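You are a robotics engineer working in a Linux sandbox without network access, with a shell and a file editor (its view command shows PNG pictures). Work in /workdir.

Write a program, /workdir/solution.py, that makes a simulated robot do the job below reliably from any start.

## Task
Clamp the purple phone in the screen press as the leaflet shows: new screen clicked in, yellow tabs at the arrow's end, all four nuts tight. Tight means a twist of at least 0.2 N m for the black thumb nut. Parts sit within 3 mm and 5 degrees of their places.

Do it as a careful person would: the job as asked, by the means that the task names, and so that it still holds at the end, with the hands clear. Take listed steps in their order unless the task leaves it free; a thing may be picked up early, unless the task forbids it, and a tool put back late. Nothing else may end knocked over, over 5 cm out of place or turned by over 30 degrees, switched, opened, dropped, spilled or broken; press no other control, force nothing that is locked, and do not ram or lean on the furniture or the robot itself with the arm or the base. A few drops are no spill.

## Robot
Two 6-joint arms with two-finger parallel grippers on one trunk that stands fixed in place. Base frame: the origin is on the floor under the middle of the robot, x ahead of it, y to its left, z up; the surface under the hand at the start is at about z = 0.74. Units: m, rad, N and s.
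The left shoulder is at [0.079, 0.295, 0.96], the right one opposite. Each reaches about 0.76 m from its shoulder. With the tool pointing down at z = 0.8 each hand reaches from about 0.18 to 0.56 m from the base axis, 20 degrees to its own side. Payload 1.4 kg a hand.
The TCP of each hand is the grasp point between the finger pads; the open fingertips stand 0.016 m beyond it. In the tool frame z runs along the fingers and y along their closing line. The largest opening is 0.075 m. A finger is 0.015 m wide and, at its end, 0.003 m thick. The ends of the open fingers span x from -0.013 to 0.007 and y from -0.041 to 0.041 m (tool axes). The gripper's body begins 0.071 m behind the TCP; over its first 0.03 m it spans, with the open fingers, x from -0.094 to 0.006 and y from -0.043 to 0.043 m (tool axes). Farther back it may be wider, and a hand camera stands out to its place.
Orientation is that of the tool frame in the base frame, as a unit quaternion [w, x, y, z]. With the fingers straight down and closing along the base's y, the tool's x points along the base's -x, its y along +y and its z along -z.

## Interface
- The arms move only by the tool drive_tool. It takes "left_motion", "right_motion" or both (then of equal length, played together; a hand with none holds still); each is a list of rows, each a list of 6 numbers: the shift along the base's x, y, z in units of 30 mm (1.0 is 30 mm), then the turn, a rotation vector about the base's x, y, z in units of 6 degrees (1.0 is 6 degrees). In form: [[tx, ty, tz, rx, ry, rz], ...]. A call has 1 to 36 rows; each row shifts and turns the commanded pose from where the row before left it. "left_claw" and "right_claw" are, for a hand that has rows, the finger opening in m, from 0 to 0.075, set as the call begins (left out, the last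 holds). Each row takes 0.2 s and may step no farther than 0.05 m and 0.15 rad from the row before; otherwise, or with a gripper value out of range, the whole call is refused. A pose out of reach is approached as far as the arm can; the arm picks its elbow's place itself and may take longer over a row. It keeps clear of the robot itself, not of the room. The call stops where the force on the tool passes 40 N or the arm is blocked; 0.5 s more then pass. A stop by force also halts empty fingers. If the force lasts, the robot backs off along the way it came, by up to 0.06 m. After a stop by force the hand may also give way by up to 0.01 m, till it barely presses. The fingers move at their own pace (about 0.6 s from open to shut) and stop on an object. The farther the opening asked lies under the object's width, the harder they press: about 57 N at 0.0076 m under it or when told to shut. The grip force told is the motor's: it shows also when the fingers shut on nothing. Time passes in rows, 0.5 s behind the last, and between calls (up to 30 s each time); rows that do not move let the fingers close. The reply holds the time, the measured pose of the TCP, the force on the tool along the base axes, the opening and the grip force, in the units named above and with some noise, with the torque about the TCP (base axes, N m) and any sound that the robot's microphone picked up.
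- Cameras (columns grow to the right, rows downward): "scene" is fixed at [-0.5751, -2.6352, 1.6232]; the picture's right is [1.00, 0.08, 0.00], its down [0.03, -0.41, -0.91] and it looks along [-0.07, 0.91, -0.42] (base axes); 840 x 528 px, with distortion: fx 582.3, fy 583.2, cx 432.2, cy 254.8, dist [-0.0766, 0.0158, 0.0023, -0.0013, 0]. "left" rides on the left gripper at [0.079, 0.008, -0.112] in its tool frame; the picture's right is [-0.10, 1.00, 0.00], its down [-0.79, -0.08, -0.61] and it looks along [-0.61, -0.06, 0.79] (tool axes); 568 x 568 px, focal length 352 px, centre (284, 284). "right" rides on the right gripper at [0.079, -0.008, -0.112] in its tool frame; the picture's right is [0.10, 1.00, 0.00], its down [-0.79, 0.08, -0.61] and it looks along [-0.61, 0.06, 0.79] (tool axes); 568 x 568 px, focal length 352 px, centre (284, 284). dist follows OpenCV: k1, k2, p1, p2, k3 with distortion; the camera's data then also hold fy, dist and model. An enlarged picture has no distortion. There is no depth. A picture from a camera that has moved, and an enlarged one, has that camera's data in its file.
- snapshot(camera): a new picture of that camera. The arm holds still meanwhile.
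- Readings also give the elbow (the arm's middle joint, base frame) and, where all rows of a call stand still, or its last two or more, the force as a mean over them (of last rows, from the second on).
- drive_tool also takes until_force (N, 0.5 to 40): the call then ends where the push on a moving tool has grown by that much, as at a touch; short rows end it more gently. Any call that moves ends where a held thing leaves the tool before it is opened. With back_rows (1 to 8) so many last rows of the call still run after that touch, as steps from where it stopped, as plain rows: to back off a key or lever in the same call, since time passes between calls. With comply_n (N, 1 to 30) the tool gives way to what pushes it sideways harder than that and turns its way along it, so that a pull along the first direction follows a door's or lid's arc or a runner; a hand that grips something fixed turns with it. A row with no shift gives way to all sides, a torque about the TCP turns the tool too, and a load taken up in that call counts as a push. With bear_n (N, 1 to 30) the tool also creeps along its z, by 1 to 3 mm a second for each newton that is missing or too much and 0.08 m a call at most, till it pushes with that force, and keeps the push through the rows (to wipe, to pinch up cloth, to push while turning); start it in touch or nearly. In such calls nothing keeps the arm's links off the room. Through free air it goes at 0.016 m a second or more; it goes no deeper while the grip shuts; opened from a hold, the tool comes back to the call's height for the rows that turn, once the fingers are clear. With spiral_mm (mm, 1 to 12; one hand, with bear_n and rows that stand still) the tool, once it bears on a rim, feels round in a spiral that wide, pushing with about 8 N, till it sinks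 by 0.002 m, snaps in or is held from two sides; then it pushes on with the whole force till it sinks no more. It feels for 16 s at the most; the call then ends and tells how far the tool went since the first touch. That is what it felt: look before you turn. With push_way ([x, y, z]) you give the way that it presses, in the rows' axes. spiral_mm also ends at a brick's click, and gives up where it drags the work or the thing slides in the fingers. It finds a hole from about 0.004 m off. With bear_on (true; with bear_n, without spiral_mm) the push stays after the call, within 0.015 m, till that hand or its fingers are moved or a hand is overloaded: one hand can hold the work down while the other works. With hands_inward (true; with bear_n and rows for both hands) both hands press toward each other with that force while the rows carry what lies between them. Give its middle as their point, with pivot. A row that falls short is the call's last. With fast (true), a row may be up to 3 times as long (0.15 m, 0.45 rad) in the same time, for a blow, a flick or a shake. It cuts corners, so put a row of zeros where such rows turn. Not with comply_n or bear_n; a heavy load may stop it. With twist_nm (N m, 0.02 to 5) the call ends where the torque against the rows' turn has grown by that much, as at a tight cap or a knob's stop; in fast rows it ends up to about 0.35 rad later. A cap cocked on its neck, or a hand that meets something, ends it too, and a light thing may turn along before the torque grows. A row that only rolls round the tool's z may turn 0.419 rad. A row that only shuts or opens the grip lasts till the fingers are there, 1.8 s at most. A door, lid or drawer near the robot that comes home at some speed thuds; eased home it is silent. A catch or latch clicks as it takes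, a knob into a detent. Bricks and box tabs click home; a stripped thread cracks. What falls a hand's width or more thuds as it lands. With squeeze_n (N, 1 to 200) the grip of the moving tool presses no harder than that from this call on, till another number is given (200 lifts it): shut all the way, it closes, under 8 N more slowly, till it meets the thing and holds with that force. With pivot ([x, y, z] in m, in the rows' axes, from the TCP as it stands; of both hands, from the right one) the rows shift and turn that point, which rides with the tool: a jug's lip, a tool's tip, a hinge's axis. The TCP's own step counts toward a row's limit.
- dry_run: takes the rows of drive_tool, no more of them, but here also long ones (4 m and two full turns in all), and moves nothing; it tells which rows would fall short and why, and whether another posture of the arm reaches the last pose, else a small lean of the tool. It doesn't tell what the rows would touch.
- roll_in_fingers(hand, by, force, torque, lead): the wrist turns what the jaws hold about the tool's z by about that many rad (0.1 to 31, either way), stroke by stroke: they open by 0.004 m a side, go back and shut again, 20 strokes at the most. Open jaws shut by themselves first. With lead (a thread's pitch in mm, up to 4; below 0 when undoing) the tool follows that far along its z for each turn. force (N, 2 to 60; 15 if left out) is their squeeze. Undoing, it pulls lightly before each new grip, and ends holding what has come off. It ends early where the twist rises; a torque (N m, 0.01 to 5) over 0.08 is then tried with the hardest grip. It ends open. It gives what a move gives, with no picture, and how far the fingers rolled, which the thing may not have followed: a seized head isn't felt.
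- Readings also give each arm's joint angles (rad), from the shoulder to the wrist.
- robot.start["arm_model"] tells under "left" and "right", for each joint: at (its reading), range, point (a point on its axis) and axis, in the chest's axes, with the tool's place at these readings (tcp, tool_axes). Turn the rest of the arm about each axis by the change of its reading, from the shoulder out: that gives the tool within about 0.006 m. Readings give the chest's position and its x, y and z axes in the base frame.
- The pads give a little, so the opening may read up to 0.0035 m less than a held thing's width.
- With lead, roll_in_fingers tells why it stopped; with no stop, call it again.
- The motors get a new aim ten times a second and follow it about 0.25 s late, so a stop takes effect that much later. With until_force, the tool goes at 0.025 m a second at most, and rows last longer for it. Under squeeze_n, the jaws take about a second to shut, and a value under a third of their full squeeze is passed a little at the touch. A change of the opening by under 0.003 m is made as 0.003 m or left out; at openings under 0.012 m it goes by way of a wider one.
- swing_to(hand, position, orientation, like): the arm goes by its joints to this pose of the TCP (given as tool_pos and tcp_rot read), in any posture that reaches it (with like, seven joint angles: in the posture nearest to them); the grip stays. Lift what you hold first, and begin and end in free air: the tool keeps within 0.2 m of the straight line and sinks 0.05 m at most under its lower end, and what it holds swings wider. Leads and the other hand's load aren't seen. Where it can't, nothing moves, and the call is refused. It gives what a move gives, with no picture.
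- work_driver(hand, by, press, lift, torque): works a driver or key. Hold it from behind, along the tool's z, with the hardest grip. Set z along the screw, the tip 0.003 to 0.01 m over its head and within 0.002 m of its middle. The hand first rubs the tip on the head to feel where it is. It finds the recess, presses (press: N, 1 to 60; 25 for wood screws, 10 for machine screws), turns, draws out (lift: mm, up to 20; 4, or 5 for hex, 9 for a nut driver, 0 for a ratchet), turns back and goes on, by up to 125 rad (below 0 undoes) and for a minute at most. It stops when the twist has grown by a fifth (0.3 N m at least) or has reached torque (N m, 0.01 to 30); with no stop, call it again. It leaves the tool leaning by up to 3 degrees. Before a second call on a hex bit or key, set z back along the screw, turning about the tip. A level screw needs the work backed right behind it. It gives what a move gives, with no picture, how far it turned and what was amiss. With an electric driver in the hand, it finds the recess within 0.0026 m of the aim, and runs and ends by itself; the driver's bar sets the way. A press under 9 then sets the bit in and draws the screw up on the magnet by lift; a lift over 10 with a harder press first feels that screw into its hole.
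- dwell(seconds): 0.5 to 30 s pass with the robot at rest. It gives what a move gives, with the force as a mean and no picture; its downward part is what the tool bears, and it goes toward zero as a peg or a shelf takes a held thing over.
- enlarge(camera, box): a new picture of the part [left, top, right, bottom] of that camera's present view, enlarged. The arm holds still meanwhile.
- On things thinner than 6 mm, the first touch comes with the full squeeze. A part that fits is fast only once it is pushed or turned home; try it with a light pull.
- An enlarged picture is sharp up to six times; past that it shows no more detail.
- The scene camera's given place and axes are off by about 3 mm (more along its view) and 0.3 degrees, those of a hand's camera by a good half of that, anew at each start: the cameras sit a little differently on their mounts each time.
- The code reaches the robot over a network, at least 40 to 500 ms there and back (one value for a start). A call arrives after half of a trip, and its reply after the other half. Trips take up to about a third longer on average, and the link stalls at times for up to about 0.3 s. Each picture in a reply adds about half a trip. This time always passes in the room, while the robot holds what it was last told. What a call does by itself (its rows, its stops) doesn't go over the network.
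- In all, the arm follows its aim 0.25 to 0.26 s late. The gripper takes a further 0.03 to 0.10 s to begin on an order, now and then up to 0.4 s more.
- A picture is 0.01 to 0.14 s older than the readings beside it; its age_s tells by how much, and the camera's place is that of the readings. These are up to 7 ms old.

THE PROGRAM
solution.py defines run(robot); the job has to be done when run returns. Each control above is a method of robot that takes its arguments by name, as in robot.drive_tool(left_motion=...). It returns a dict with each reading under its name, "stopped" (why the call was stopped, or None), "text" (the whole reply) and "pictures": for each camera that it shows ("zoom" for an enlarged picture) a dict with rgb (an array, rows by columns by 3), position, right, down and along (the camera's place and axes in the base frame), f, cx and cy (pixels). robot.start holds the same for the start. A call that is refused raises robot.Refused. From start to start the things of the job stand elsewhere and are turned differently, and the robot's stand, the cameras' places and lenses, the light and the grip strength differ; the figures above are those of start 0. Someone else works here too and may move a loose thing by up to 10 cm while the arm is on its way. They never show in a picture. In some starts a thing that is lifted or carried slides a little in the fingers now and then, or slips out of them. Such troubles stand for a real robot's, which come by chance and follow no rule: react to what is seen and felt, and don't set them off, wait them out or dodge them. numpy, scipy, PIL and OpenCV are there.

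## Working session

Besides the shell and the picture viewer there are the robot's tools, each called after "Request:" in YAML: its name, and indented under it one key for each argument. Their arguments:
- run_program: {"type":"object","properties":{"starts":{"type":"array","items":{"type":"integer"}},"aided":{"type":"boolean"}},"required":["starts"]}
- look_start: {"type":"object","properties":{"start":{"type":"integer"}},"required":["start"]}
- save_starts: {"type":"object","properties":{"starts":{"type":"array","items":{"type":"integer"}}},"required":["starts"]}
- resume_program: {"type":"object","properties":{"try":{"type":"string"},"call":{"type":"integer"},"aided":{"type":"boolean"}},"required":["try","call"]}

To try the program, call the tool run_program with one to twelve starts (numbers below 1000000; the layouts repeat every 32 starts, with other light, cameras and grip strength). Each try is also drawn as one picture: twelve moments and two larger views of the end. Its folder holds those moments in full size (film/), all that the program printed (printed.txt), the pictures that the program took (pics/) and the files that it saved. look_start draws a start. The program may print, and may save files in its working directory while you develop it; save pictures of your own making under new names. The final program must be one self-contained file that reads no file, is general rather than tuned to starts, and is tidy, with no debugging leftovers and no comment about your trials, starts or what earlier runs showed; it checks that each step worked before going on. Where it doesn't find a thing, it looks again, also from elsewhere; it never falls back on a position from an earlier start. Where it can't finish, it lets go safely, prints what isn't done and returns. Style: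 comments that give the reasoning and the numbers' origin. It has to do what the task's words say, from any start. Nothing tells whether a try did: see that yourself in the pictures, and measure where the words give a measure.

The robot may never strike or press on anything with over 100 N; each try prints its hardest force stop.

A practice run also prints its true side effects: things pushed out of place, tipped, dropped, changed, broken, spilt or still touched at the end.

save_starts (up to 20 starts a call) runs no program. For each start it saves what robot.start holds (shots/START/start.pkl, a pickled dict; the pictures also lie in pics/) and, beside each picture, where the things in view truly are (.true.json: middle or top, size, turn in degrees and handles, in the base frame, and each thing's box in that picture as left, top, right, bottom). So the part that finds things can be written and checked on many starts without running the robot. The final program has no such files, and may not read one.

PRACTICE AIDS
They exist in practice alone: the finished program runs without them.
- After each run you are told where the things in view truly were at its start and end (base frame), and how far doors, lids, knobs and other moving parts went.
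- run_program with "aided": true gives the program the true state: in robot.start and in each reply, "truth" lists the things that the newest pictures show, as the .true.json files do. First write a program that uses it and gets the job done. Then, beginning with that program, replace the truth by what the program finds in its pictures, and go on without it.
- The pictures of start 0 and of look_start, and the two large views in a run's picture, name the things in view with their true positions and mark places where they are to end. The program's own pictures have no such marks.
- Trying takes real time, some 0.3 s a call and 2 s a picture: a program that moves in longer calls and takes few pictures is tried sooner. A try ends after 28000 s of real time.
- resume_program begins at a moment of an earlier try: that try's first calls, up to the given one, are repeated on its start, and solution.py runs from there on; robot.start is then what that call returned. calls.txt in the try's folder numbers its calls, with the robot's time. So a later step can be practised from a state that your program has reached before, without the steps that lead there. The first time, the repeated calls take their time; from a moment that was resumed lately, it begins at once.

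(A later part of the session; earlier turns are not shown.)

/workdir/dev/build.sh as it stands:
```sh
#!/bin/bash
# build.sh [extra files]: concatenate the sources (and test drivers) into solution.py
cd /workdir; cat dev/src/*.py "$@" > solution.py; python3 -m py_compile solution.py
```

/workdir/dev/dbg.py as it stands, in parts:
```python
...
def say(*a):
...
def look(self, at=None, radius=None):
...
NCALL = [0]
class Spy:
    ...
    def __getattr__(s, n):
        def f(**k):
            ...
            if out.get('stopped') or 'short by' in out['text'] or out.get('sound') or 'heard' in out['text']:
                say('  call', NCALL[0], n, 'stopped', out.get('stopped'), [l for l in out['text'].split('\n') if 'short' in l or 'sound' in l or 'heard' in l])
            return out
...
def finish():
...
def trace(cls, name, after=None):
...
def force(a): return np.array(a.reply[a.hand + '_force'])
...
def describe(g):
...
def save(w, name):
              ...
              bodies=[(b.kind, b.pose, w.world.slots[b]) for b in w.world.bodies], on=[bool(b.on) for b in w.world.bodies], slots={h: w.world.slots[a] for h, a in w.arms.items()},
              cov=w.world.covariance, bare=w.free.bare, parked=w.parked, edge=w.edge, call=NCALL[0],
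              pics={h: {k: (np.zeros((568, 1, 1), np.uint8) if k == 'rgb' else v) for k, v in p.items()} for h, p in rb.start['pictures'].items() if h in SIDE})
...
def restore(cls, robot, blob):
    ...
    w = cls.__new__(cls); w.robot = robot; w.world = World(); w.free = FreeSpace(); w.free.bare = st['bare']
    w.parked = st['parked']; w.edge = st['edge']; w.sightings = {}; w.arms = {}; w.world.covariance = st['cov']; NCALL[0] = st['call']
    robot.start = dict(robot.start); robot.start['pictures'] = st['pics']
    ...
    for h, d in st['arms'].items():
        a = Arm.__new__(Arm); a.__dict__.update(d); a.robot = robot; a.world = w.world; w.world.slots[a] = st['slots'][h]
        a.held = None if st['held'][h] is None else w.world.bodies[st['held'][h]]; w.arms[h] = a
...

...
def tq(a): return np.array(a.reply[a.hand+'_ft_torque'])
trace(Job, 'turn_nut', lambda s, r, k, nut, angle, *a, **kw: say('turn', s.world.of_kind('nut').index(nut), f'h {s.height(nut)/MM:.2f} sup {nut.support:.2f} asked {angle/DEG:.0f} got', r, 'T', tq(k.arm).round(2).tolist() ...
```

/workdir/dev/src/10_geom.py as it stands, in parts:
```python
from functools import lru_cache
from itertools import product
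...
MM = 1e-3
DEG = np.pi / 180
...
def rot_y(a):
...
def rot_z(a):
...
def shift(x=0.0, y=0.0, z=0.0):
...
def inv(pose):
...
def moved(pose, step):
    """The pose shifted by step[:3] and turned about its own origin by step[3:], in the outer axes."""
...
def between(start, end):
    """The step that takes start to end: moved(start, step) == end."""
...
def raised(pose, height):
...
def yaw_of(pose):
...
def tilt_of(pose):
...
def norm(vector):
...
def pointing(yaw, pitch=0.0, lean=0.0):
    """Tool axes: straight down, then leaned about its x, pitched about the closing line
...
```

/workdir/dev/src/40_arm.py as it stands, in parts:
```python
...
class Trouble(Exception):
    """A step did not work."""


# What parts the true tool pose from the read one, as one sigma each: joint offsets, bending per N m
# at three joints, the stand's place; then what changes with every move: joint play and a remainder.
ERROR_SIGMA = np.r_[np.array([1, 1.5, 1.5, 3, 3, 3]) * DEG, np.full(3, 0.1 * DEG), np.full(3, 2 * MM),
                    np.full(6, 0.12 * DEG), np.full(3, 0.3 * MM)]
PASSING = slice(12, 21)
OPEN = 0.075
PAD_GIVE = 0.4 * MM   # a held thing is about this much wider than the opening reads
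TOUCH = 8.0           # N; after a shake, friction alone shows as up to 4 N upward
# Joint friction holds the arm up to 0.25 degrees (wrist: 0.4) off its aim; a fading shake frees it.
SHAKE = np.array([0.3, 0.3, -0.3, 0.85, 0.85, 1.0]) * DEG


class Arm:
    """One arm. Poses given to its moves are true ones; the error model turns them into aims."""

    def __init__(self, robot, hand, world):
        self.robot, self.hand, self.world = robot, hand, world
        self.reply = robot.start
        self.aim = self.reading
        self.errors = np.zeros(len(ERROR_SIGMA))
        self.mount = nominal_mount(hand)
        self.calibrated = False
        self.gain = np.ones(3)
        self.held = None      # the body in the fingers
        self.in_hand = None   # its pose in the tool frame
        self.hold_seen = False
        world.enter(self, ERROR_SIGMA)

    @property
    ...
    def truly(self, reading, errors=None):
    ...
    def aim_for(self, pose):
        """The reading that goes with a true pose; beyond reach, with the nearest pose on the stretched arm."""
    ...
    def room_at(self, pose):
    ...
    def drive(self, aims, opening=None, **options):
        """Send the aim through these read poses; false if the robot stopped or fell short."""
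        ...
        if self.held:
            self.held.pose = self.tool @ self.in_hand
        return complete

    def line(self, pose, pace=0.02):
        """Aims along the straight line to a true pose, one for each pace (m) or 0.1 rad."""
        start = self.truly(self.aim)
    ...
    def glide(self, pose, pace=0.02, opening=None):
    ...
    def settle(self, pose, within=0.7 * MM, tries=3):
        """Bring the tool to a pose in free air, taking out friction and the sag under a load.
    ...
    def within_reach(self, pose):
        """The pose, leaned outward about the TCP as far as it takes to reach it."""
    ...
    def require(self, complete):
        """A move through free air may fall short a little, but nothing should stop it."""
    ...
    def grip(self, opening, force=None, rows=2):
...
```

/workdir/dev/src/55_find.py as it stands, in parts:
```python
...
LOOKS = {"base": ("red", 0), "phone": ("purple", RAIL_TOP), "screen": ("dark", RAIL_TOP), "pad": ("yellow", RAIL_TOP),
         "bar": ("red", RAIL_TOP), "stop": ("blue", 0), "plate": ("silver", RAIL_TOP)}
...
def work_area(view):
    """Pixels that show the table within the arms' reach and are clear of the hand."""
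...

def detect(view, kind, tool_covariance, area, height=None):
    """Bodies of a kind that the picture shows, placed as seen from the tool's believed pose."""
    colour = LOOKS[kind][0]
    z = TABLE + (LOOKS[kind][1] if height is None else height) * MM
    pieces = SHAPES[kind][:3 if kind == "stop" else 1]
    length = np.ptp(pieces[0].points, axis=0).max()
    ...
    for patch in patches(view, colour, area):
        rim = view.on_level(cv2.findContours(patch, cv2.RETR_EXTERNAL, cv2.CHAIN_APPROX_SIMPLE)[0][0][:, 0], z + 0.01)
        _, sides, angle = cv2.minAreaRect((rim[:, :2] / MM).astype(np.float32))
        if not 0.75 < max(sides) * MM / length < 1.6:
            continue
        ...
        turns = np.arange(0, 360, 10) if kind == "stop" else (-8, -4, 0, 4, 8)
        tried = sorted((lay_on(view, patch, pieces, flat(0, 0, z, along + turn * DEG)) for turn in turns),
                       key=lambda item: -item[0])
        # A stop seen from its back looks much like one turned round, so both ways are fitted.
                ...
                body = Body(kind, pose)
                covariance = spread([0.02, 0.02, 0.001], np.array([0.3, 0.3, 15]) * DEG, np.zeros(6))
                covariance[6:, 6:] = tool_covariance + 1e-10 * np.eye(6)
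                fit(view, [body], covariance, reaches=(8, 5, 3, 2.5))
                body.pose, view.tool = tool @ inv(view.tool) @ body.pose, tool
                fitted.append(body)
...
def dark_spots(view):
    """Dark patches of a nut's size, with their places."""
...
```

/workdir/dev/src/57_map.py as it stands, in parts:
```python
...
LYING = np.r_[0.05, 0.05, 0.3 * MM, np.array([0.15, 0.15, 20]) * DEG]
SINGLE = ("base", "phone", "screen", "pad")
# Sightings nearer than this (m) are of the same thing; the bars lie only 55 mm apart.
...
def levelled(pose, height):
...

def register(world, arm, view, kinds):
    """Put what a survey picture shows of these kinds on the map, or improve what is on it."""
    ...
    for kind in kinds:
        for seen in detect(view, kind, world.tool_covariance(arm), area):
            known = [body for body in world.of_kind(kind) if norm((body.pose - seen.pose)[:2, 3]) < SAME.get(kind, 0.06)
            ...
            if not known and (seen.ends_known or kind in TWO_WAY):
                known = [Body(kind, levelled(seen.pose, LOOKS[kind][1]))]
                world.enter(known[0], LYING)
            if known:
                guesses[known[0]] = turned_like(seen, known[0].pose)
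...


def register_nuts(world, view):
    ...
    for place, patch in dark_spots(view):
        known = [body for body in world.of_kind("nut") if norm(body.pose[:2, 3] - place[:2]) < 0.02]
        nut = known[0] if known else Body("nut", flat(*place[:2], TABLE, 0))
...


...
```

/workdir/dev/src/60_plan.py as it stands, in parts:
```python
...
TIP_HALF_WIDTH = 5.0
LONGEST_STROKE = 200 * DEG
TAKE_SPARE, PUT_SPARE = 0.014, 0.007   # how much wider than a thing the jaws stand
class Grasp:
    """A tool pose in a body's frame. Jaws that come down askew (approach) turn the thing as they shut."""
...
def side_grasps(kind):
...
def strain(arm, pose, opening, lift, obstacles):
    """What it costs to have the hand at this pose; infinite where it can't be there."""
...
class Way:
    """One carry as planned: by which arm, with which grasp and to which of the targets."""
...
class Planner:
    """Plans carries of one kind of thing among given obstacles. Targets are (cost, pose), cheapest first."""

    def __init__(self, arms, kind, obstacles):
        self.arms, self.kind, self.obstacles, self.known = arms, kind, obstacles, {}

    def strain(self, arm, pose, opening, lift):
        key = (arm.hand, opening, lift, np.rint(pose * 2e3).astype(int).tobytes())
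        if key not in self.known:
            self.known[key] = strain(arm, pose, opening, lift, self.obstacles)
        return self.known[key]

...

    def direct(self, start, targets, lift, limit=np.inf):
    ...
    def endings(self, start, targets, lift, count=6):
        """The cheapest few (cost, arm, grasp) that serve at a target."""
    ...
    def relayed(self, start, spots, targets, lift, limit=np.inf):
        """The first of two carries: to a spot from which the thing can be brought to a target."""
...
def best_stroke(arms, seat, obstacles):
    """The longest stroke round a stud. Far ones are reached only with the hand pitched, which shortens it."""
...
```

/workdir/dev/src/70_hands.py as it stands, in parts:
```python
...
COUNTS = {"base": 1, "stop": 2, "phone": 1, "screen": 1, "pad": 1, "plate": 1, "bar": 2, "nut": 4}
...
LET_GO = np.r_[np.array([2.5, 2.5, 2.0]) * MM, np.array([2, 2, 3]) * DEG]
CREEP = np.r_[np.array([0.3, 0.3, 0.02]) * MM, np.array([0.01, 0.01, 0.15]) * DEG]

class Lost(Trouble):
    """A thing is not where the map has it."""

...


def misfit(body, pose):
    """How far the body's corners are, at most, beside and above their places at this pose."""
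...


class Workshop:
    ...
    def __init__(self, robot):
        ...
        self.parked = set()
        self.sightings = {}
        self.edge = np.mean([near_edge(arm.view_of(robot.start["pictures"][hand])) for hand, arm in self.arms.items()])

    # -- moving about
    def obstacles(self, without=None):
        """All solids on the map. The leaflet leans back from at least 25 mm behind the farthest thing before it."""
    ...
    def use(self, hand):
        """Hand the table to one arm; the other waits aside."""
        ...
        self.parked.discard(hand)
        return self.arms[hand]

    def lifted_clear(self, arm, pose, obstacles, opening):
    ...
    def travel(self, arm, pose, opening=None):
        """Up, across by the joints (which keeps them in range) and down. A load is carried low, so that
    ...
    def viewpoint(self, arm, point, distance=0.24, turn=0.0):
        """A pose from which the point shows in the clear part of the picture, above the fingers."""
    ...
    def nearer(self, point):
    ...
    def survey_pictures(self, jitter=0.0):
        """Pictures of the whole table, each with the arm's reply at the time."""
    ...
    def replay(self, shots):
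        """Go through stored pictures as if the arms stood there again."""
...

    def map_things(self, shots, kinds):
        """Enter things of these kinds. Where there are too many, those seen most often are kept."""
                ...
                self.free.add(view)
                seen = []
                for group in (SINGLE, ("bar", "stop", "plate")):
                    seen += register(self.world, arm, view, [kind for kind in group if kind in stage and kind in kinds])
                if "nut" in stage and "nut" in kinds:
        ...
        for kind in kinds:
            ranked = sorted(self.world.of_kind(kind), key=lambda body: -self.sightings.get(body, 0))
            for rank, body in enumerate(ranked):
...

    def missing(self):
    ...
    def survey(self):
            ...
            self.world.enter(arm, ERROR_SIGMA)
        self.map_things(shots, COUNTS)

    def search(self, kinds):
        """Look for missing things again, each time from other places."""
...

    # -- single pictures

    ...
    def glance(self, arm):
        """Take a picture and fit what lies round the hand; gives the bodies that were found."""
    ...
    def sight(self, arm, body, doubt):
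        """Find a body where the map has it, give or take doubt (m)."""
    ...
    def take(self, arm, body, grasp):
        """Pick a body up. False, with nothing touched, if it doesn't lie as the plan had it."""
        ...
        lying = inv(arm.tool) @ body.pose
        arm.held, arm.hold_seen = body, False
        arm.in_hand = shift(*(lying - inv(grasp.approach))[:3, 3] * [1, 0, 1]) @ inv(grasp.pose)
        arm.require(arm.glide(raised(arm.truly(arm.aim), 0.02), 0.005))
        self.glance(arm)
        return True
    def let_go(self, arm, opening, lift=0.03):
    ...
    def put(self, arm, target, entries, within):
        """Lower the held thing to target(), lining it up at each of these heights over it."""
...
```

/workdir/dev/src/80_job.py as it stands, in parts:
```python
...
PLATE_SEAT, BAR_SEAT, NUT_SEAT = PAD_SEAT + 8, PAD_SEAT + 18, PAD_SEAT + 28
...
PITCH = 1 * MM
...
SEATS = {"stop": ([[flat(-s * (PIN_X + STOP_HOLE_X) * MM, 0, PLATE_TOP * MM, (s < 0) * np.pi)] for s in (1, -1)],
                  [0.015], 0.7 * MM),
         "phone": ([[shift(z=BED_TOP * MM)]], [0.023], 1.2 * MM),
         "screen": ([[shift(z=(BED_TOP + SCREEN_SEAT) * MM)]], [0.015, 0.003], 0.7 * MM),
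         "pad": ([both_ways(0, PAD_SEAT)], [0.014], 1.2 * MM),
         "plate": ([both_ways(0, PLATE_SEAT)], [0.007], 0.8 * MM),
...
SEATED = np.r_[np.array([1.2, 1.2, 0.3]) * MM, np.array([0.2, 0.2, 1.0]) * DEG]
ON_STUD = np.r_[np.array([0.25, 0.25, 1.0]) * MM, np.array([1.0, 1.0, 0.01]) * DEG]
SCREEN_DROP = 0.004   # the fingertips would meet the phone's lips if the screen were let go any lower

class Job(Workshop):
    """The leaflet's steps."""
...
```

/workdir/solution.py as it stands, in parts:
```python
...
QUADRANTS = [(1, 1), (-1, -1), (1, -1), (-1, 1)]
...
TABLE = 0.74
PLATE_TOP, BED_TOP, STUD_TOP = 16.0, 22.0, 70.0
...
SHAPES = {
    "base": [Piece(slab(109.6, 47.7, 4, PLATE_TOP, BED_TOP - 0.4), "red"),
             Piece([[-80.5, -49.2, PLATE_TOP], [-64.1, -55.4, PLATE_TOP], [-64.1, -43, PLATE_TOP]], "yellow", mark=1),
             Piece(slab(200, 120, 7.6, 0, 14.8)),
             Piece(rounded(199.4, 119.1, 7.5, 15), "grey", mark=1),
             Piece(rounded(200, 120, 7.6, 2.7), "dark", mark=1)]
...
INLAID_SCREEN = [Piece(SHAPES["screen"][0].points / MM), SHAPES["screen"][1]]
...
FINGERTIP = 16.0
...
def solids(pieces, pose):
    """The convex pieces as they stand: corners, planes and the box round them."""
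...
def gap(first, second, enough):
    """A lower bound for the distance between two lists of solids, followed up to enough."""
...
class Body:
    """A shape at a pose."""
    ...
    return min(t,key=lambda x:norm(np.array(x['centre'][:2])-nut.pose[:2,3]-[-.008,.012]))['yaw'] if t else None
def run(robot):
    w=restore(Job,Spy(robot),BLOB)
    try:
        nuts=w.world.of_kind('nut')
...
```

```bash
cd /workdir/dev; cp -r src src_bak1; python3 - <<'EOF'
import re
def sub(f,a,b,n=1):
    s=open(f).read(); assert s.count(a)>=1,(f,a); open(f,'w').write(s.replace(a,b,n))
# ---- arm: exceptions, ears, drop detection
f='src/40_arm.py'
sub(f,'''    """A step did not work."""

''','''    """A step did not work."""


class Lost(Trouble):
    """A thing is not where the map has it."""

    def __init__(self, body):
        super().__init__(f"lost sight of the {body.kind}")
        self.body = body


class Ears:
    """The robot, listened to at every call: the screen snaps as it goes home and pops if it comes out."""

    def __init__(self, robot):
        self.robot, self.start, self.clicked = robot, robot.start, False

    def __getattr__(self, control):
        def call(**arguments):
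            try:
                reply = getattr(self.robot, control)(**arguments)
            except self.robot.Refused as refusal:
                raise Trouble(f"{control} was refused: {refusal}") from refusal
            for sound in re.findall("snap|pop", " ".join(re.findall("heard:.*", reply["text"]))):
                self.clicked = sound == "snap"
            return reply
        return call

''')
sub(f,'''        self.hold_seen = False
''','''        self.hold_seen = False
        self.hold_width = 0.0
''')
sub(f,'''            self.held.pose = self.tool @ self.in_hand
        return complete''','''            self.held.pose = self.tool @ self.in_hand
            if self.width < self.hold_width - 0.005 or "left the tool" in (self.reply["stopped"] or ""):
                body, self.held = self.held, None
                raise Lost(body)
        return complete''')
sub('src/10_geom.py','from functools','import re\nfrom functools')
# ---- finding things that lie anyhow
f='src/55_find.py'
sub(f,'''def detect(view, kind, tool_covariance, area, height=None):
    """Bodies of a kind that the picture shows, placed as seen from the tool's believed pose."""
    colour = LOOKS[kind][0]
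    z = TABLE + (LOOKS[kind][1] if height is None else height) * MM
''','''def detect(view, kind, tool_covariance, area, astray=False):
    """Bodies of a kind that the picture shows, placed as seen from the tool's believed pose.
    One that has gone astray may lean, and lie anywhere from the mat up to the top of the stack."""
    colour = LOOKS[kind][0]
    levels = TABLE + np.array([0, 12, 25, 40, 55] if astray else [LOOKS[kind][1]]) * MM
    doubt = np.r_[0.02, 0.02, 0.008 if astray else 0.001, np.array([8, 8, 15] if astray else [0.3, 0.3, 15]) * DEG]
''')
sub(f,'''[0][0][:, 0], z + 0.01)
        _, sides''','''[0][0][:, 0],
                            levels[0] + 0.01)
        _, sides''')
sub(f,'''along + turn * DEG)) for turn in turns),
                       key=lambda item: -item[0])''','''along + turn * DEG))
                        for turn, z in product(turns, levels)), key=lambda item: -item[0])''')
sub(f,'''spread([0.02, 0.02, 0.001], np.array([0.3, 0.3, 15]) * DEG, np.zeros(6))''','spread(doubt, np.zeros(6))')
sub(f,'''reaches=(8, 5, 3, 2.5))
                body.pose, view''','''reaches=(12, 8, 5, 3, 2.5)[not astray:])
                body.pose, view''')
f='src/57_map.py'
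sub(f,'''SINGLE = (''','''ASTRAY = np.r_[0.05, 0.05, 0.01, np.array([8, 8, 20]) * DEG]
SINGLE = (''')
sub(f,'def register(world, arm, view, kinds):','def register(world, arm, view, kinds, astray=False):')
sub(f,'world.tool_covariance(arm), area):','world.tool_covariance(arm), area, astray):')
sub(f,'''[Body(kind, levelled(seen.pose, LOOKS[kind][1]))]
                world.enter(known[0], LYING)
            if known:''','''[Body(kind, seen.pose if astray else levelled(seen.pose, LOOKS[kind][1]))]
                world.enter(known[0], ASTRAY if astray else LYING)
            if known and not known[0].on:''')
sub(f,'''    seen = []
    for place, patch in dark_spots(view):
''','''    seen, seated = [], np.zeros(view.rgb.shape[:2], np.uint8)
    for body in world.bodies:
        if body.on and body.kind in ("nut", "screen", "phone"):
            seated |= view.silhouette(body.pieces, body.pose)
    for place, patch in dark_spots(view):
        if seated[patch > 0].mean() > 0.5:
            continue
''')
sub(f,'''        known = [body for body in world.of_kind("nut") if norm(body.pose[:2, 3] - place[:2]) < 0.02]''',
      '''        known = [body for body in world.of_kind("nut") if norm(body.pose[:2, 3] - place[:2]) < 0.02 and not body.on]''')
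# ---- planner: shun grips that failed
f='src/60_plan.py'
sub(f,'''Targets are (cost, pose), cheapest first."""

    def __init__(self, arms, kind, obstacles):
        self.arms, self.kind, self.obstacles, self.known = arms, kind, obstacles, {}
''','''Targets are (cost, pose), cheapest first.
    Tool poses like those that have failed cost extra."""

    def __init__(self, arms, kind, obstacles, failed=()):
        self.arms, self.kind, self.obstacles, self.failed, self.known = arms, kind, obstacles, failed, {}
''')
sub(f,'''            self.known[key] = strain(arm, pose, opening, lift, self.obstacles)
''','''            alike = sum(norm(between(pose, other) / ALIKE) < 1 for other in self.failed)
            self.known[key] = strain(arm, pose, opening, lift, self.obstacles) + 1.5 * alike
''')
sub(f,'''LONGEST_STROKE =''','''ALIKE = np.repeat([0.03, 18 * DEG], 3)
LONGEST_STROKE =''')
# ---- hands
f='src/70_hands.py'
s=open(f).read()
s=s[:s.index('class Lost(')]+s[s.index('def misfit('):]
open(f,'w').write(s)
sub(f,'''    def map_things(self, shots, kinds):''','''    def map_things(self, shots, kinds, astray=False):''')
sub(f,'''                    seen += register(self.world, arm, view, [kind for kind in group if kind in stage and kind in kinds])''',
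'''                    wanted = [kind for kind in group if kind in stage and kind in kinds]
                    seen += register(self.world, arm, view, wanted, astray) if wanted else []''')
sub(f,'''key=lambda body: -self.sightings.get(body, 0))''','''key=lambda body: (not body.on, -self.sightings.get(body, 0)))''')
s=open(f).read()
a,b=s.index('    def search(self'),s.index('    # -- single pictures')
s=s[:a]+'''    def search(self):
        """Look for missing things again, each time from other places."""
        for jitter in (0.35, -0.35, 0.7):
            if self.missing():
                self.map_things(self.survey_pictures(jitter), self.missing(), astray=True)
        if self.missing():
            raise Trouble("cannot find: " + ", ".join(self.missing()))

    def pictures_round(self, point):
        arm, shots = self.nearer(point), []
        for turn, aside in ((0.5, (0.04, 0.03, 0)), (0, (0, 0, 0)), (-0.5, (-0.02, -0.03, 0))):
            self.travel(arm, self.viewpoint(arm, np.r_[point[:2], TABLE] + aside, 0.32, turn), OPEN)
            view = arm.look()
            shots.append((arm, arm.reply, view))
        return shots

    def find_again(self, body):
        """A thing was moved or has slipped out: look round its last place, and then all over the table."""
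        shots = self.pictures_round(body.pose[:3, 3])
        if self.world.riders(body):
            return self.follow_base(body, shots)
        self.world.bodies.remove(body)
        self.map_things(shots, [body.kind], astray=True)
        self.search()

    def follow_base(self, base, shots):
        """The base is found again, with all that is on it, by its stops: its red bed may be covered."""
        group = [base] + self.world.riders(base)
        poses = [body.pose for body in group]
        stops = [body for body in group if body.kind == "stop"]
        for arm, view in self.replay(shots):
            tried = detect(view, "stop", self.world.tool_covariance(arm), work_area(view), astray=True)
            for seen, stop in product(tried, stops):
                old = poses[group.index(stop)]
                move = levelled(seen.pose, PLATE_TOP) @ inv(levelled(old, PLATE_TOP))
                if abs(yaw_of(move)) < 60 * DEG:
                    for body, pose in zip(group, poses):
                        body.pose = move @ pose
                    self.world.blur(base, LYING / 5)
                    if base in self.world.observe(arm, view, [base] + stops, (16, 10, 5, 2.5)):
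                        return
        raise Trouble("cannot find the press")

'''+s[b:]
open(f,'w').write(s)
sub(f,'''        arm.held, arm.hold_seen = body, False
''','''        arm.held, arm.hold_seen, arm.hold_width = body, False, arm.width
''')
EOF
python3 - <<'EOF'
f='/workdir/dev/src/80_job.py'
s=open(f).read()
head=s[:s.index('class Job(')]
body='''SNUG, TIGHT = 0.06, 0.4   # N m; twice the twist asked for, since it eases off once the nut stands still


class Job(Workshop):
    """The leaflet's steps."""

    def __init__(self, robot):
        super().__init__(robot)
        self.failed = []   # tool poses at which a carry went wrong

    @property
    def base(self):
        return self.world.of_kind("base")[0]

    def loose(self, kind):
        bodies = [body for body in self.world.of_kind(kind) if not body.on]
        return sorted(bodies, key=lambda body: norm((body.pose - self.base.pose)[:2, 3]))

    def planner(self, body):
        return Planner(self.arms.values(), body.kind, self.obstacles(body), self.failed)

    def spots(self, body, attitude=np.eye(4)):
        return self.free.spots(body.kind, [other for other in self.world.bodies if other is not body], attitude)

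    def back_off(self):
        """Free the working hand, unless it carries something, and lift it."""
        for hand, arm in self.arms.items():
            if hand not in self.parked and not arm.held:
                self.let_go(arm, min(OPEN, max(arm.width, arm.hold_width) + 0.01))

    def persist(self, step, tries, what):
        """Repeat a step till it reports success; what gets lost on the way is looked for."""
        cause = ""
        for _ in range(tries):
            try:
                if step():
                    return
            except Trouble as trouble:
                cause = f" ({trouble})"
                self.back_off()
                if isinstance(trouble, Lost):
                    self.find_again(trouble.body)
        raise Trouble(what + cause)

    # -- carrying parts

    def carry(self, way, body, target, entries, within):
        """Take a thing and leave it at target(). If it can't be brought there, it goes back where it was."""
        arm = self.use(way.arm.hand)
        if not self.take(arm, body, way.grasp):
            return False
        origin, arrived = self.taken_at, False
        try:
            arrived = self.put(arm, target, entries, within)
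        except Lost:
            raise
        except Trouble:
            arm.glide(arm.within_reach(raised(arm.tool, 0.02)), 0.006)
        if not arrived:
            self.failed.append(target() @ way.grasp.pose)
            self.put(arm, lambda: origin, [0.008], 0.003)
        self.let_go(arm, way.grasp.after, 0.04)
        return arrived

    def set_down(self, way, body):
        """Carry a thing to a place on the mat."""
        if self.carry(way, body, lambda: way.target, [0.008], 0.003):
            body.pose = levelled(body.pose, 0) if tilt_of(way.target) < 30 * DEG else way.target
            self.world.enter(body, SEATED * [3, 3, 1, 1, 1, 3])

    def sits(self, arm, body, seat):
        """Whether the thing just let go shows on its seat; if so, it rides on the base from now on."""
        left, body.pose = body.pose, self.base.pose @ seat
        body.pieces = INLAID_SCREEN if body.kind == "screen" else body.pieces
        for other in self.world.riders(self.base):
            self.world.blur(other, CREEP * 2)
        self.world.enter(body, ON_STUD if body.kind == "nut" else SEATED, self.base)
        if body in self.glance(arm) and misfit(body, self.base.pose @ seat)[0] < 0.003:
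            return True
        body.pose, body.pieces = left, SHAPES[body.kind]
        self.world.enter(body, LET_GO)
        return False

    def stand_up(self, nut):
        """One carry that leaves a nut on its collar, or else on its rim and facing so that the next one can.
        Let go with up to 20 degrees of lean it rights itself: it would tip over only past 35."""
        nut.pose = nut.pose @ rot_z(np.arctan2(-nut.pose[2, 1], -nut.pose[2, 0]))
        upright = sorted(((cost + lean / 8, pose) for lean in (0, 10, 20)
                          for cost, pose in self.spots(nut, rot_y(lean * DEG))[:400]), key=lambda spot: spot[0])
        planner = self.planner(nut)
        way = planner.direct(nut.pose, upright, 0.015)
        if not way.arm:
            way = planner.relayed(nut.pose, self.spots(nut, rot_y(np.pi / 2)), upright[:300], 0.015)
        if not way.arm:
            raise Trouble("a nut cannot be stood up")
        self.set_down(way, nut)

    def touch(self, arm, body, on_body, opening):
        """Bring the fingertips to 2 mm over a pose given in the body's frame."""
        self.travel(arm, arm.within_reach(raised(body.pose @ on_body, 0.04)), max(opening, 0.03))
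        if not self.sight(arm, body, 0.001):
            raise Lost(body.on or body)
        arm.grip(opening, 10, rows=1)
        arm.settle(raised(body.pose @ on_body, 0.002))

    def lift_off(self, arm):
        arm.aim = arm.reading
        arm.glide(arm.within_reach(raised(arm.tool, 0.04)), 0.006)

    def swivel(self, body):
        """A far part that lies square to the arm can't be gripped, since the hand can't lean sideways over
        it. Both fingertips, pressed on its top, turn it on its rails (44 mm long) and draw it a little nearer."""
        planner, top = self.planner(body), body.pieces[0].points[:, 2].max()
        best = Way()
        for turn in np.array([-25, -18, 18, 25]) * DEG:
            target = body.pose @ shift(y=-0.007 * np.sign(body.pose[0, 1])) @ rot_z(turn)
            if gap(solids(body.pieces, target), self.obstacles(body)[:-1], 0.003) < 0.002:
                continue
            taking = min(planner.taking(arm, grasp, target) for arm in self.arms.values()
                         for grasp in side_grasps(body.kind) if grasp.approach is grasp.pose or grasp.cost < 6)
            for arm, yaw, pitch in product(self.arms.values(), (-np.pi / 2, np.pi / 2), np.arange(0, 51, 5) * DEG):
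                tips = shift(z=top + TIP_HALF_WIDTH * MM * np.sin(pitch)) @ pointing(yaw, pitch) @ shift(z=-FINGERTIP * MM)
                cost = taking + pitch + sum(planner.strain(arm, pose @ tips, 0.07, 0.02) for pose in (body.pose, target))
                if cost < best.cost:
                    best = Way(cost, arm, Grasp(tips, 0.07, 0), target=inv(body.pose) @ target)
        if not best.arm:
            raise Trouble(f"the {body.kind} is out of reach")
        arm = self.use(best.arm.hand)
        self.touch(arm, body, best.grasp.pose, 0.07)
        start, step = body.pose, between(body.pose, body.pose @ best.target)
        aims = [arm.aim_for(raised(moved(start, step * k / 15) @ best.grasp.pose, 0.002)) for k in range(16)]
        arm.drive(aims[:1] * 6 + aims, bear_n=4, push_way=[0, 0, -1])
        self.lift_off(arm)
        body.pose = start @ best.target
        if not self.sight(arm, body, 0.004):
            raise Lost(body)

    def bring(self, body, poses):
        """One carry towards a seat: onto it (true if it then sits), or to the mat for another grip or arm."""
        if body.kind == "nut" and tilt_of(body.pose) > 10 * DEG:
            self.stand_up(body)
            return False
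        entries, within = SEATS[body.kind][1:]
        under, drop = self.base, np.eye(4)
        if body.kind == "screen":
            under, drop = self.world.of_kind("phone")[0], shift(z=SCREEN_DROP - BED_TOP * MM)
        planner, targets = self.planner(body), [(0.0, under.pose @ drop @ pose) for pose in poses]
        way = planner.direct(body.pose, targets, entries[0])
        relay = planner.relayed(body.pose, self.spots(body), targets, entries[0], way.cost - 2) if way.cost > 4 else Way()
        if relay.arm:
            self.set_down(relay, body)
        elif way.arm:
            return (self.carry(way, body, lambda: under.pose @ drop @ poses[way.index], entries, within)
                    and self.sits(way.arm, body, poses[way.index]))
        elif body.kind in ("phone", "screen", "pad", "plate") and planner.endings(body.pose, targets, entries[0]):
            self.swivel(body)
        else:
            raise Trouble(f"the {body.kind} or its place is out of reach")
        return False

    def install(self, kind):
        """Fill the seats of a kind, the far ones first: later a part in front would be in the hand's way."""
        for poses in sorted(SEATS[kind][0], key=lambda poses: -(self.base.pose @ poses[0])[0, 3]):
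            self.persist(lambda: self.bring(self.loose(kind)[0], poses), 10, f"the {kind} would not go onto its place")

    def press_on(self, body):
        """Press on the middle of a part in the press, harder each time, till the screen snaps in."""
        planner, top = self.planner(body), body.pieces[0].points[:, 2].max() + 0.003
        options = [(abs(pitch) / 15 + planner.strain(arm, body.pose @ tips, 0.0, 0.02), arm, tips)
                   for arm, yaw, pitch in product(self.arms.values(), range(0, 360, 15), range(-20, 51, 10))
                   for tips in [shift(z=top) @ pointing(yaw * DEG, pitch * DEG) @ shift(z=-FINGERTIP * MM)]]
        cost, arm, tips = min(options, key=lambda item: item[0] - 0.5 * min(item[1].room_at(body.pose @ item[2]), 0.6))
        if not np.isfinite(cost):
            raise Trouble(f"the {body.kind} is out of reach")
        self.touch(self.use(arm.hand), body, tips, 0.0)
        for push in (20, 25, 30):
            if not self.robot.clicked:
                arm.drive([arm.aim] * 12, bear_n=push, push_way=[0, 0, -1])
        self.lift_off(arm)
        return self.robot.clicked

    def click_in(self):
        self.persist(lambda: self.press_on(self.world.of_kind("screen")[0]), 3, "the screen would not click in")

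    # -- turning the nuts

    def height(self, nut):
        """How far a nut is over the bar."""
        return (inv(self.base.pose) @ nut.pose)[2, 3] - NUT_SEAT * MM

    def upright(self, nut):
        """The nut's place, with the base's axes."""
        return shift(*(nut.pose - self.base.pose)[:3, 3]) @ self.base.pose

    def stroke_for(self, nut):
        stroke = best_stroke(self.arms.values(), self.upright(nut), self.obstacles(nut))
        if stroke is None:
            raise Trouble("a nut is out of reach for turning")
        return stroke

    def hand_at(self, stroke, nut, yaw):
        return self.upright(nut) @ rot_z(yaw) @ stroke.grasp.pose

    def reach_for(self, stroke, nut):
        """Bring the open jaws round a nut on its stud."""
        arm = self.use(stroke.arm.hand)
        self.travel(arm, arm.within_reach(raised(self.hand_at(stroke, nut, stroke.first), 0.035)), stroke.grasp.before)
        self.world.blur(self.base, CREEP * 5)
        if nut not in self.glance(arm):
            raise Lost(self.base)
        arm.settle(self.hand_at(stroke, nut, stroke.first))

    def arc(self, stroke, nut, first, last, pace, push=0.0):
        yaws = np.linspace(first, last, int(abs(last - first) / pace) + 2)[1:]
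        return [stroke.arm.aim_for(raised(self.hand_at(stroke, nut, yaw), -push)) for yaw in yaws]

    def turn_nut(self, stroke, nut, angle, squeeze, twist, pace):
        """One stroke clockwise, leaving the jaws shut. Gives the angle turned and whether the twist ended it."""
        arm = stroke.arm
        self.world.blur(nut, [0, 0, 0.2 * MM, 0, 0, 0])
        self.glance(arm)
        if norm(between(arm.tool, self.hand_at(stroke, nut, stroke.first))[:3]) > 1.5 * MM:
            arm.settle(self.hand_at(stroke, nut, stroke.first))
        arm.grip(0.0, squeeze, rows=1)
        if abs(arm.width - stroke.grasp.width) > 0.003:
            raise Trouble("the fingers missed a nut")
        start, last = arm.reading, max(stroke.first - angle, stroke.last)
        arm.drive(self.arc(stroke, nut, stroke.first, last, pace, 1.5 * MM), twist_nm=twist)
        turned = (-yaw_of(arm.reading @ inv(start)) + 0.5) % (2 * np.pi) - 0.5
        nut.pose = raised(nut.pose, -PITCH * turned / (2 * np.pi))
        return turned, "torque grew" in (arm.reply["stopped"] or "")

    def swing_back(self, stroke, nut, turned):
        arm = stroke.arm
        arm.grip(stroke.grasp.before, rows=1)
        arm.drive(self.arc(stroke, nut, stroke.first - turned, stroke.first, 0.135))
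        arm.settle(self.hand_at(stroke, nut, stroke.first), 1.2 * MM)

    def run_down(self, nut, stroke):
        """Turn a nut down to just over the bar. One nut drawn up alone would tip the stack."""
        self.reach_for(stroke, nut)
        total = 0.0
        while total < 10 * 2 * np.pi:
            angle = max(0.3, 2 * np.pi * (self.height(nut) - 0.3 * MM) / PITCH)
            turned, _ = self.turn_nut(stroke, nut, angle, 20, 0.25, 0.135)
            total += max(turned, 0.5)
            if self.height(nut) < 0.5 * MM:
                break
            self.swing_back(stroke, nut, turned)
        self.let_go(stroke.arm, stroke.grasp.before)
        return self.height(nut) < 0.5 * MM

    def draw_up(self, strokes, twist, angle):
        """Turn all nuts till each takes this twist, the highest first and by no more than angle at a time:
        a load on one corner levers the screen out of the phone. Gives the most that one was turned."""
        totals, waiting = dict.fromkeys(strokes, 0.0), list(strokes)
        for _ in range(40):
            nut = max(waiting, key=self.height) if twist == SNUG else waiting[0]
            self.reach_for(strokes[nut], nut)
            turned, stopped = self.turn_nut(strokes[nut], nut, angle, 57, twist, 0.06)
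            self.let_go(strokes[nut].arm, strokes[nut].grasp.before)
            totals[nut] += turned
            waiting = [other for other in waiting if other is not nut] + [nut] * (not stopped)
            if not waiting:
                return max(totals.values())
        raise Trouble("a nut keeps turning")

    def tighten(self):
        # In the order of QUADRANTS, which runs crosswise.
        nuts = [min(self.world.of_kind("nut"), key=lambda nut: norm((nut.pose - self.base.pose @ poses[0])[:2, 3]))
                for poses in SEATS["nut"][0]]
        strokes = {nut: self.stroke_for(nut) for nut in nuts}
        for nut in nuts:
            self.persist(lambda: self.run_down(nut, strokes[nut]), 3, "a nut would not run down")
        for twist, angle in ((SNUG, 100), (0.15, 50), (0.27, 60), (TIGHT, 70)):
            self.persist(lambda: self.draw_up(strokes, twist, angle * DEG) >= 0, 3, "the nuts would not draw up")
        # Each nut eases its neighbours, so they are gone over till none gives more than the hand's spring.
        self.persist(lambda: self.draw_up(strokes, TIGHT, 70 * DEG) < 35 * DEG, 4, "the nuts keep giving")
        if not self.robot.clicked:
            raise Trouble("the screen has popped out")

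    def withdraw(self):
        """Leave both hands empty and clear of the table."""
        for arm in self.arms.values():
            if arm.held:
                self.put(arm, lambda: self.taken_at, [0.008], 0.003)
                self.let_go(arm, OPEN)
        self.back_off()
        self.use(None)


def run(robot):
    job = Job(Ears(robot))
    steps = [("finding the parts", job.survey)]
    steps += [(f"placing the {kind}", partial(job.install, kind)) for kind in ("stop", "phone", "screen")]
    steps += [("clicking the screen in", job.click_in)]
    steps += [(f"placing the {kind}", partial(job.install, kind)) for kind in ("pad", "plate", "bar", "nut")]
    steps += [("tightening the nuts", job.tighten)]
    try:
        while steps:
            steps[0][1]()
            steps.pop(0)
    except Trouble as trouble:
        print(f"Gave up: {trouble}. Not done: {', '.join(name for name, _ in steps)}.")
    try:
        job.withdraw()
    except Trouble as trouble:
        print(f"The hands may not be clear: {trouble}.")
'''
open(f,'w').write(head.rstrip('\n')+'\n'+body)
def sub(f,a,b,n=1):
    s=open(f).read(); assert s.count(a)>=1,(f,a); open(f,'w').write(s.replace(a,b,n))
sub('/workdir/dev/src/10_geom.py','import lru_cache','import lru_cache, partial')
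f='/workdir/dev/src/70_hands.py'
sub(f,"        return self.arms[hand]\n","        return self.arms.get(hand)\n")
sub(f,"        self.map_things(shots, COUNTS)\n","        self.map_things(shots, COUNTS)\n        self.search()\n")
sub(f,"        self.sightings = {}\n","        self.sightings = {}\n        self.taken_at = None   # where the thing now carried lay before\n")
sub(f,"        arm.require(arm.glide(raised(arm.truly(arm.aim), 0.02), 0.005))\n","        self.taken_at = arm.tool @ arm.in_hand\n        arm.glide(raised(arm.truly(arm.aim), 0.02), 0.005)\n")
EOF
cd /workdir/dev; python3 - <<'EOF'
def sub(f,a,b,n=1):
    s=open(f).read(); assert s.count(a)>=1,(f,a); open(f,'w').write(s.replace(a,b,n))
f='dbg.py'
sub(f,"parked=w.parked, edge=w.edge,","parked=w.parked, edge=w.edge, clicked=rb.clicked,")
sub(f,"w.parked = st['parked'];","w.failed = []; w.taken_at = None; robot.clicked = st.get('clicked', True); w.parked = st['parked'];")
sub(f,"a.__dict__.update(d);","a.hold_width = 0.0; a.__dict__.update(d);")
sub(f,"say('  call', NCALL[0], n, 'stopped', out.get('stopped'),","say('  call', NCALL[0], n, 'stopped', (out.get('stopped') or '')[:90],")
s=open(f).read()
s=s[:s.index("trace(Job, 'turn_nut'")]+'''trace(Job, 'turn_nut', lambda s, r, k, nut, angle, sq, tw, *a: say('turn', s.world.of_kind('nut').index(nut), f'h {s.height(nut)/MM:.2f} sup {nut.support:.2f} tw {tw} got {r[0]/DEG:.0f} {r[1]} Tz {tq(k.arm)[2]} F', force(k.arm)))
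trace(Job, 'stroke_for', lambda s, k, n: say('stroke', n.pose[:3,3]/MM, k.arm.hand, describe(k.grasp), round((k.first-k.last)/DEG)))
trace(Job, 'press_on', lambda s, r, b: say('click', r))
trace(Job, 'swivel', lambda s, r, b: say('swivel', b.kind, b.pose[:3,3]/MM, yaw_of(b.pose)/DEG))
trace(Job, 'find_again', lambda s, r, b: say('found', b.kind, [(x.pose[:3,3]/MM, round(tilt_of(x.pose)/DEG)) for x in s.loose(b.kind)]))
trace(Job, 'map_things', lambda s, r, *a, **k: say('mapped, missing', s.missing()))
def _init(self, *a):
    Exception.__init__(self, *a); say('trouble', NCALL[0], *a)
Trouble.__init__ = _init
STEPS = ['survey', 'stop', 'phone', 'screen', 'click', 'pad', 'plate', 'bar', 'nut', 'tighten']
def steps(w, first='survey', last='tighten'):
    t0 = time.time(); name = None
    try:
        for name in STEPS[STEPS.index(first):STEPS.index(last) + 1]:
            {'survey': w.survey, 'click': w.click_in, 'tighten': w.tighten}.get(name, lambda: w.install(name))()
            save(w, name)
        say('== DONE', NCALL[0], round(time.time() - t0))
    except Exception:
        say('== FAILED in', name, NCALL[0], traceback.format_exc()[-900:])
    try: w.withdraw()
    except Exception: say('== withdraw failed', traceback.format_exc()[-600:])
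    finish()
'''
open(f,'w').write(s)
open('d10.py','w').write("def run(robot):\n    steps(Job(Ears(Spy(robot))), last='nut')\n")
open('d11.py','w').write("def run(robot):\n    steps(Job(Ears(Spy(robot))))\n")
open('sum.sh','w').write('''#!/bin/bash
# sum.sh run-number-prefixes...: one line of events per try
cd /workdir/runs
for n in "$@"; do for d in $(printf "%03d" $n)_start*; do
python3 - $d <<'PY'
import sys,re
d=sys.argv[1]
try: L=open(d+'/v.txt').read().split('\\n')
except Exception: print(d,'no log',open(d+'/printed.txt').read()[-400:]);sys.exit()
o=[]
for l in L:
    if l.startswith('== saved'): o.append(l.split()[2][:3]+l.split()[-1])
    elif l.startswith('== '): o.append(l[3:70])
    elif l.startswith('trouble'): o.append('!['+l[8:80]+']')
    elif re.match('(put|sits|take|click).*False',l): o.append('~'+l.split(' False')[0].replace(' ',':'))
    elif 'heard' in l: o.append('<'+l.split('heard: ')[1].split("'")[0]+l.split()[1]+'>')
    elif 'force on' in l or 'blocked' in l: o.append('FORCE'+l.split()[1])
    elif l.startswith('swivel'): o.append('swivel')
    elif l.startswith('mapped') and '[]' not in l: o.append(l[8:])
print(d,' '.join(o))
PY
done; done
''')
EOF
chmod +x sum.sh; ./build.sh dev/dbg.py dev/d10.py; cd /workdir; python3 -m pyflakes solution.py 2>&1 | head
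```

```text
python3.13: No module named pyflakes
```

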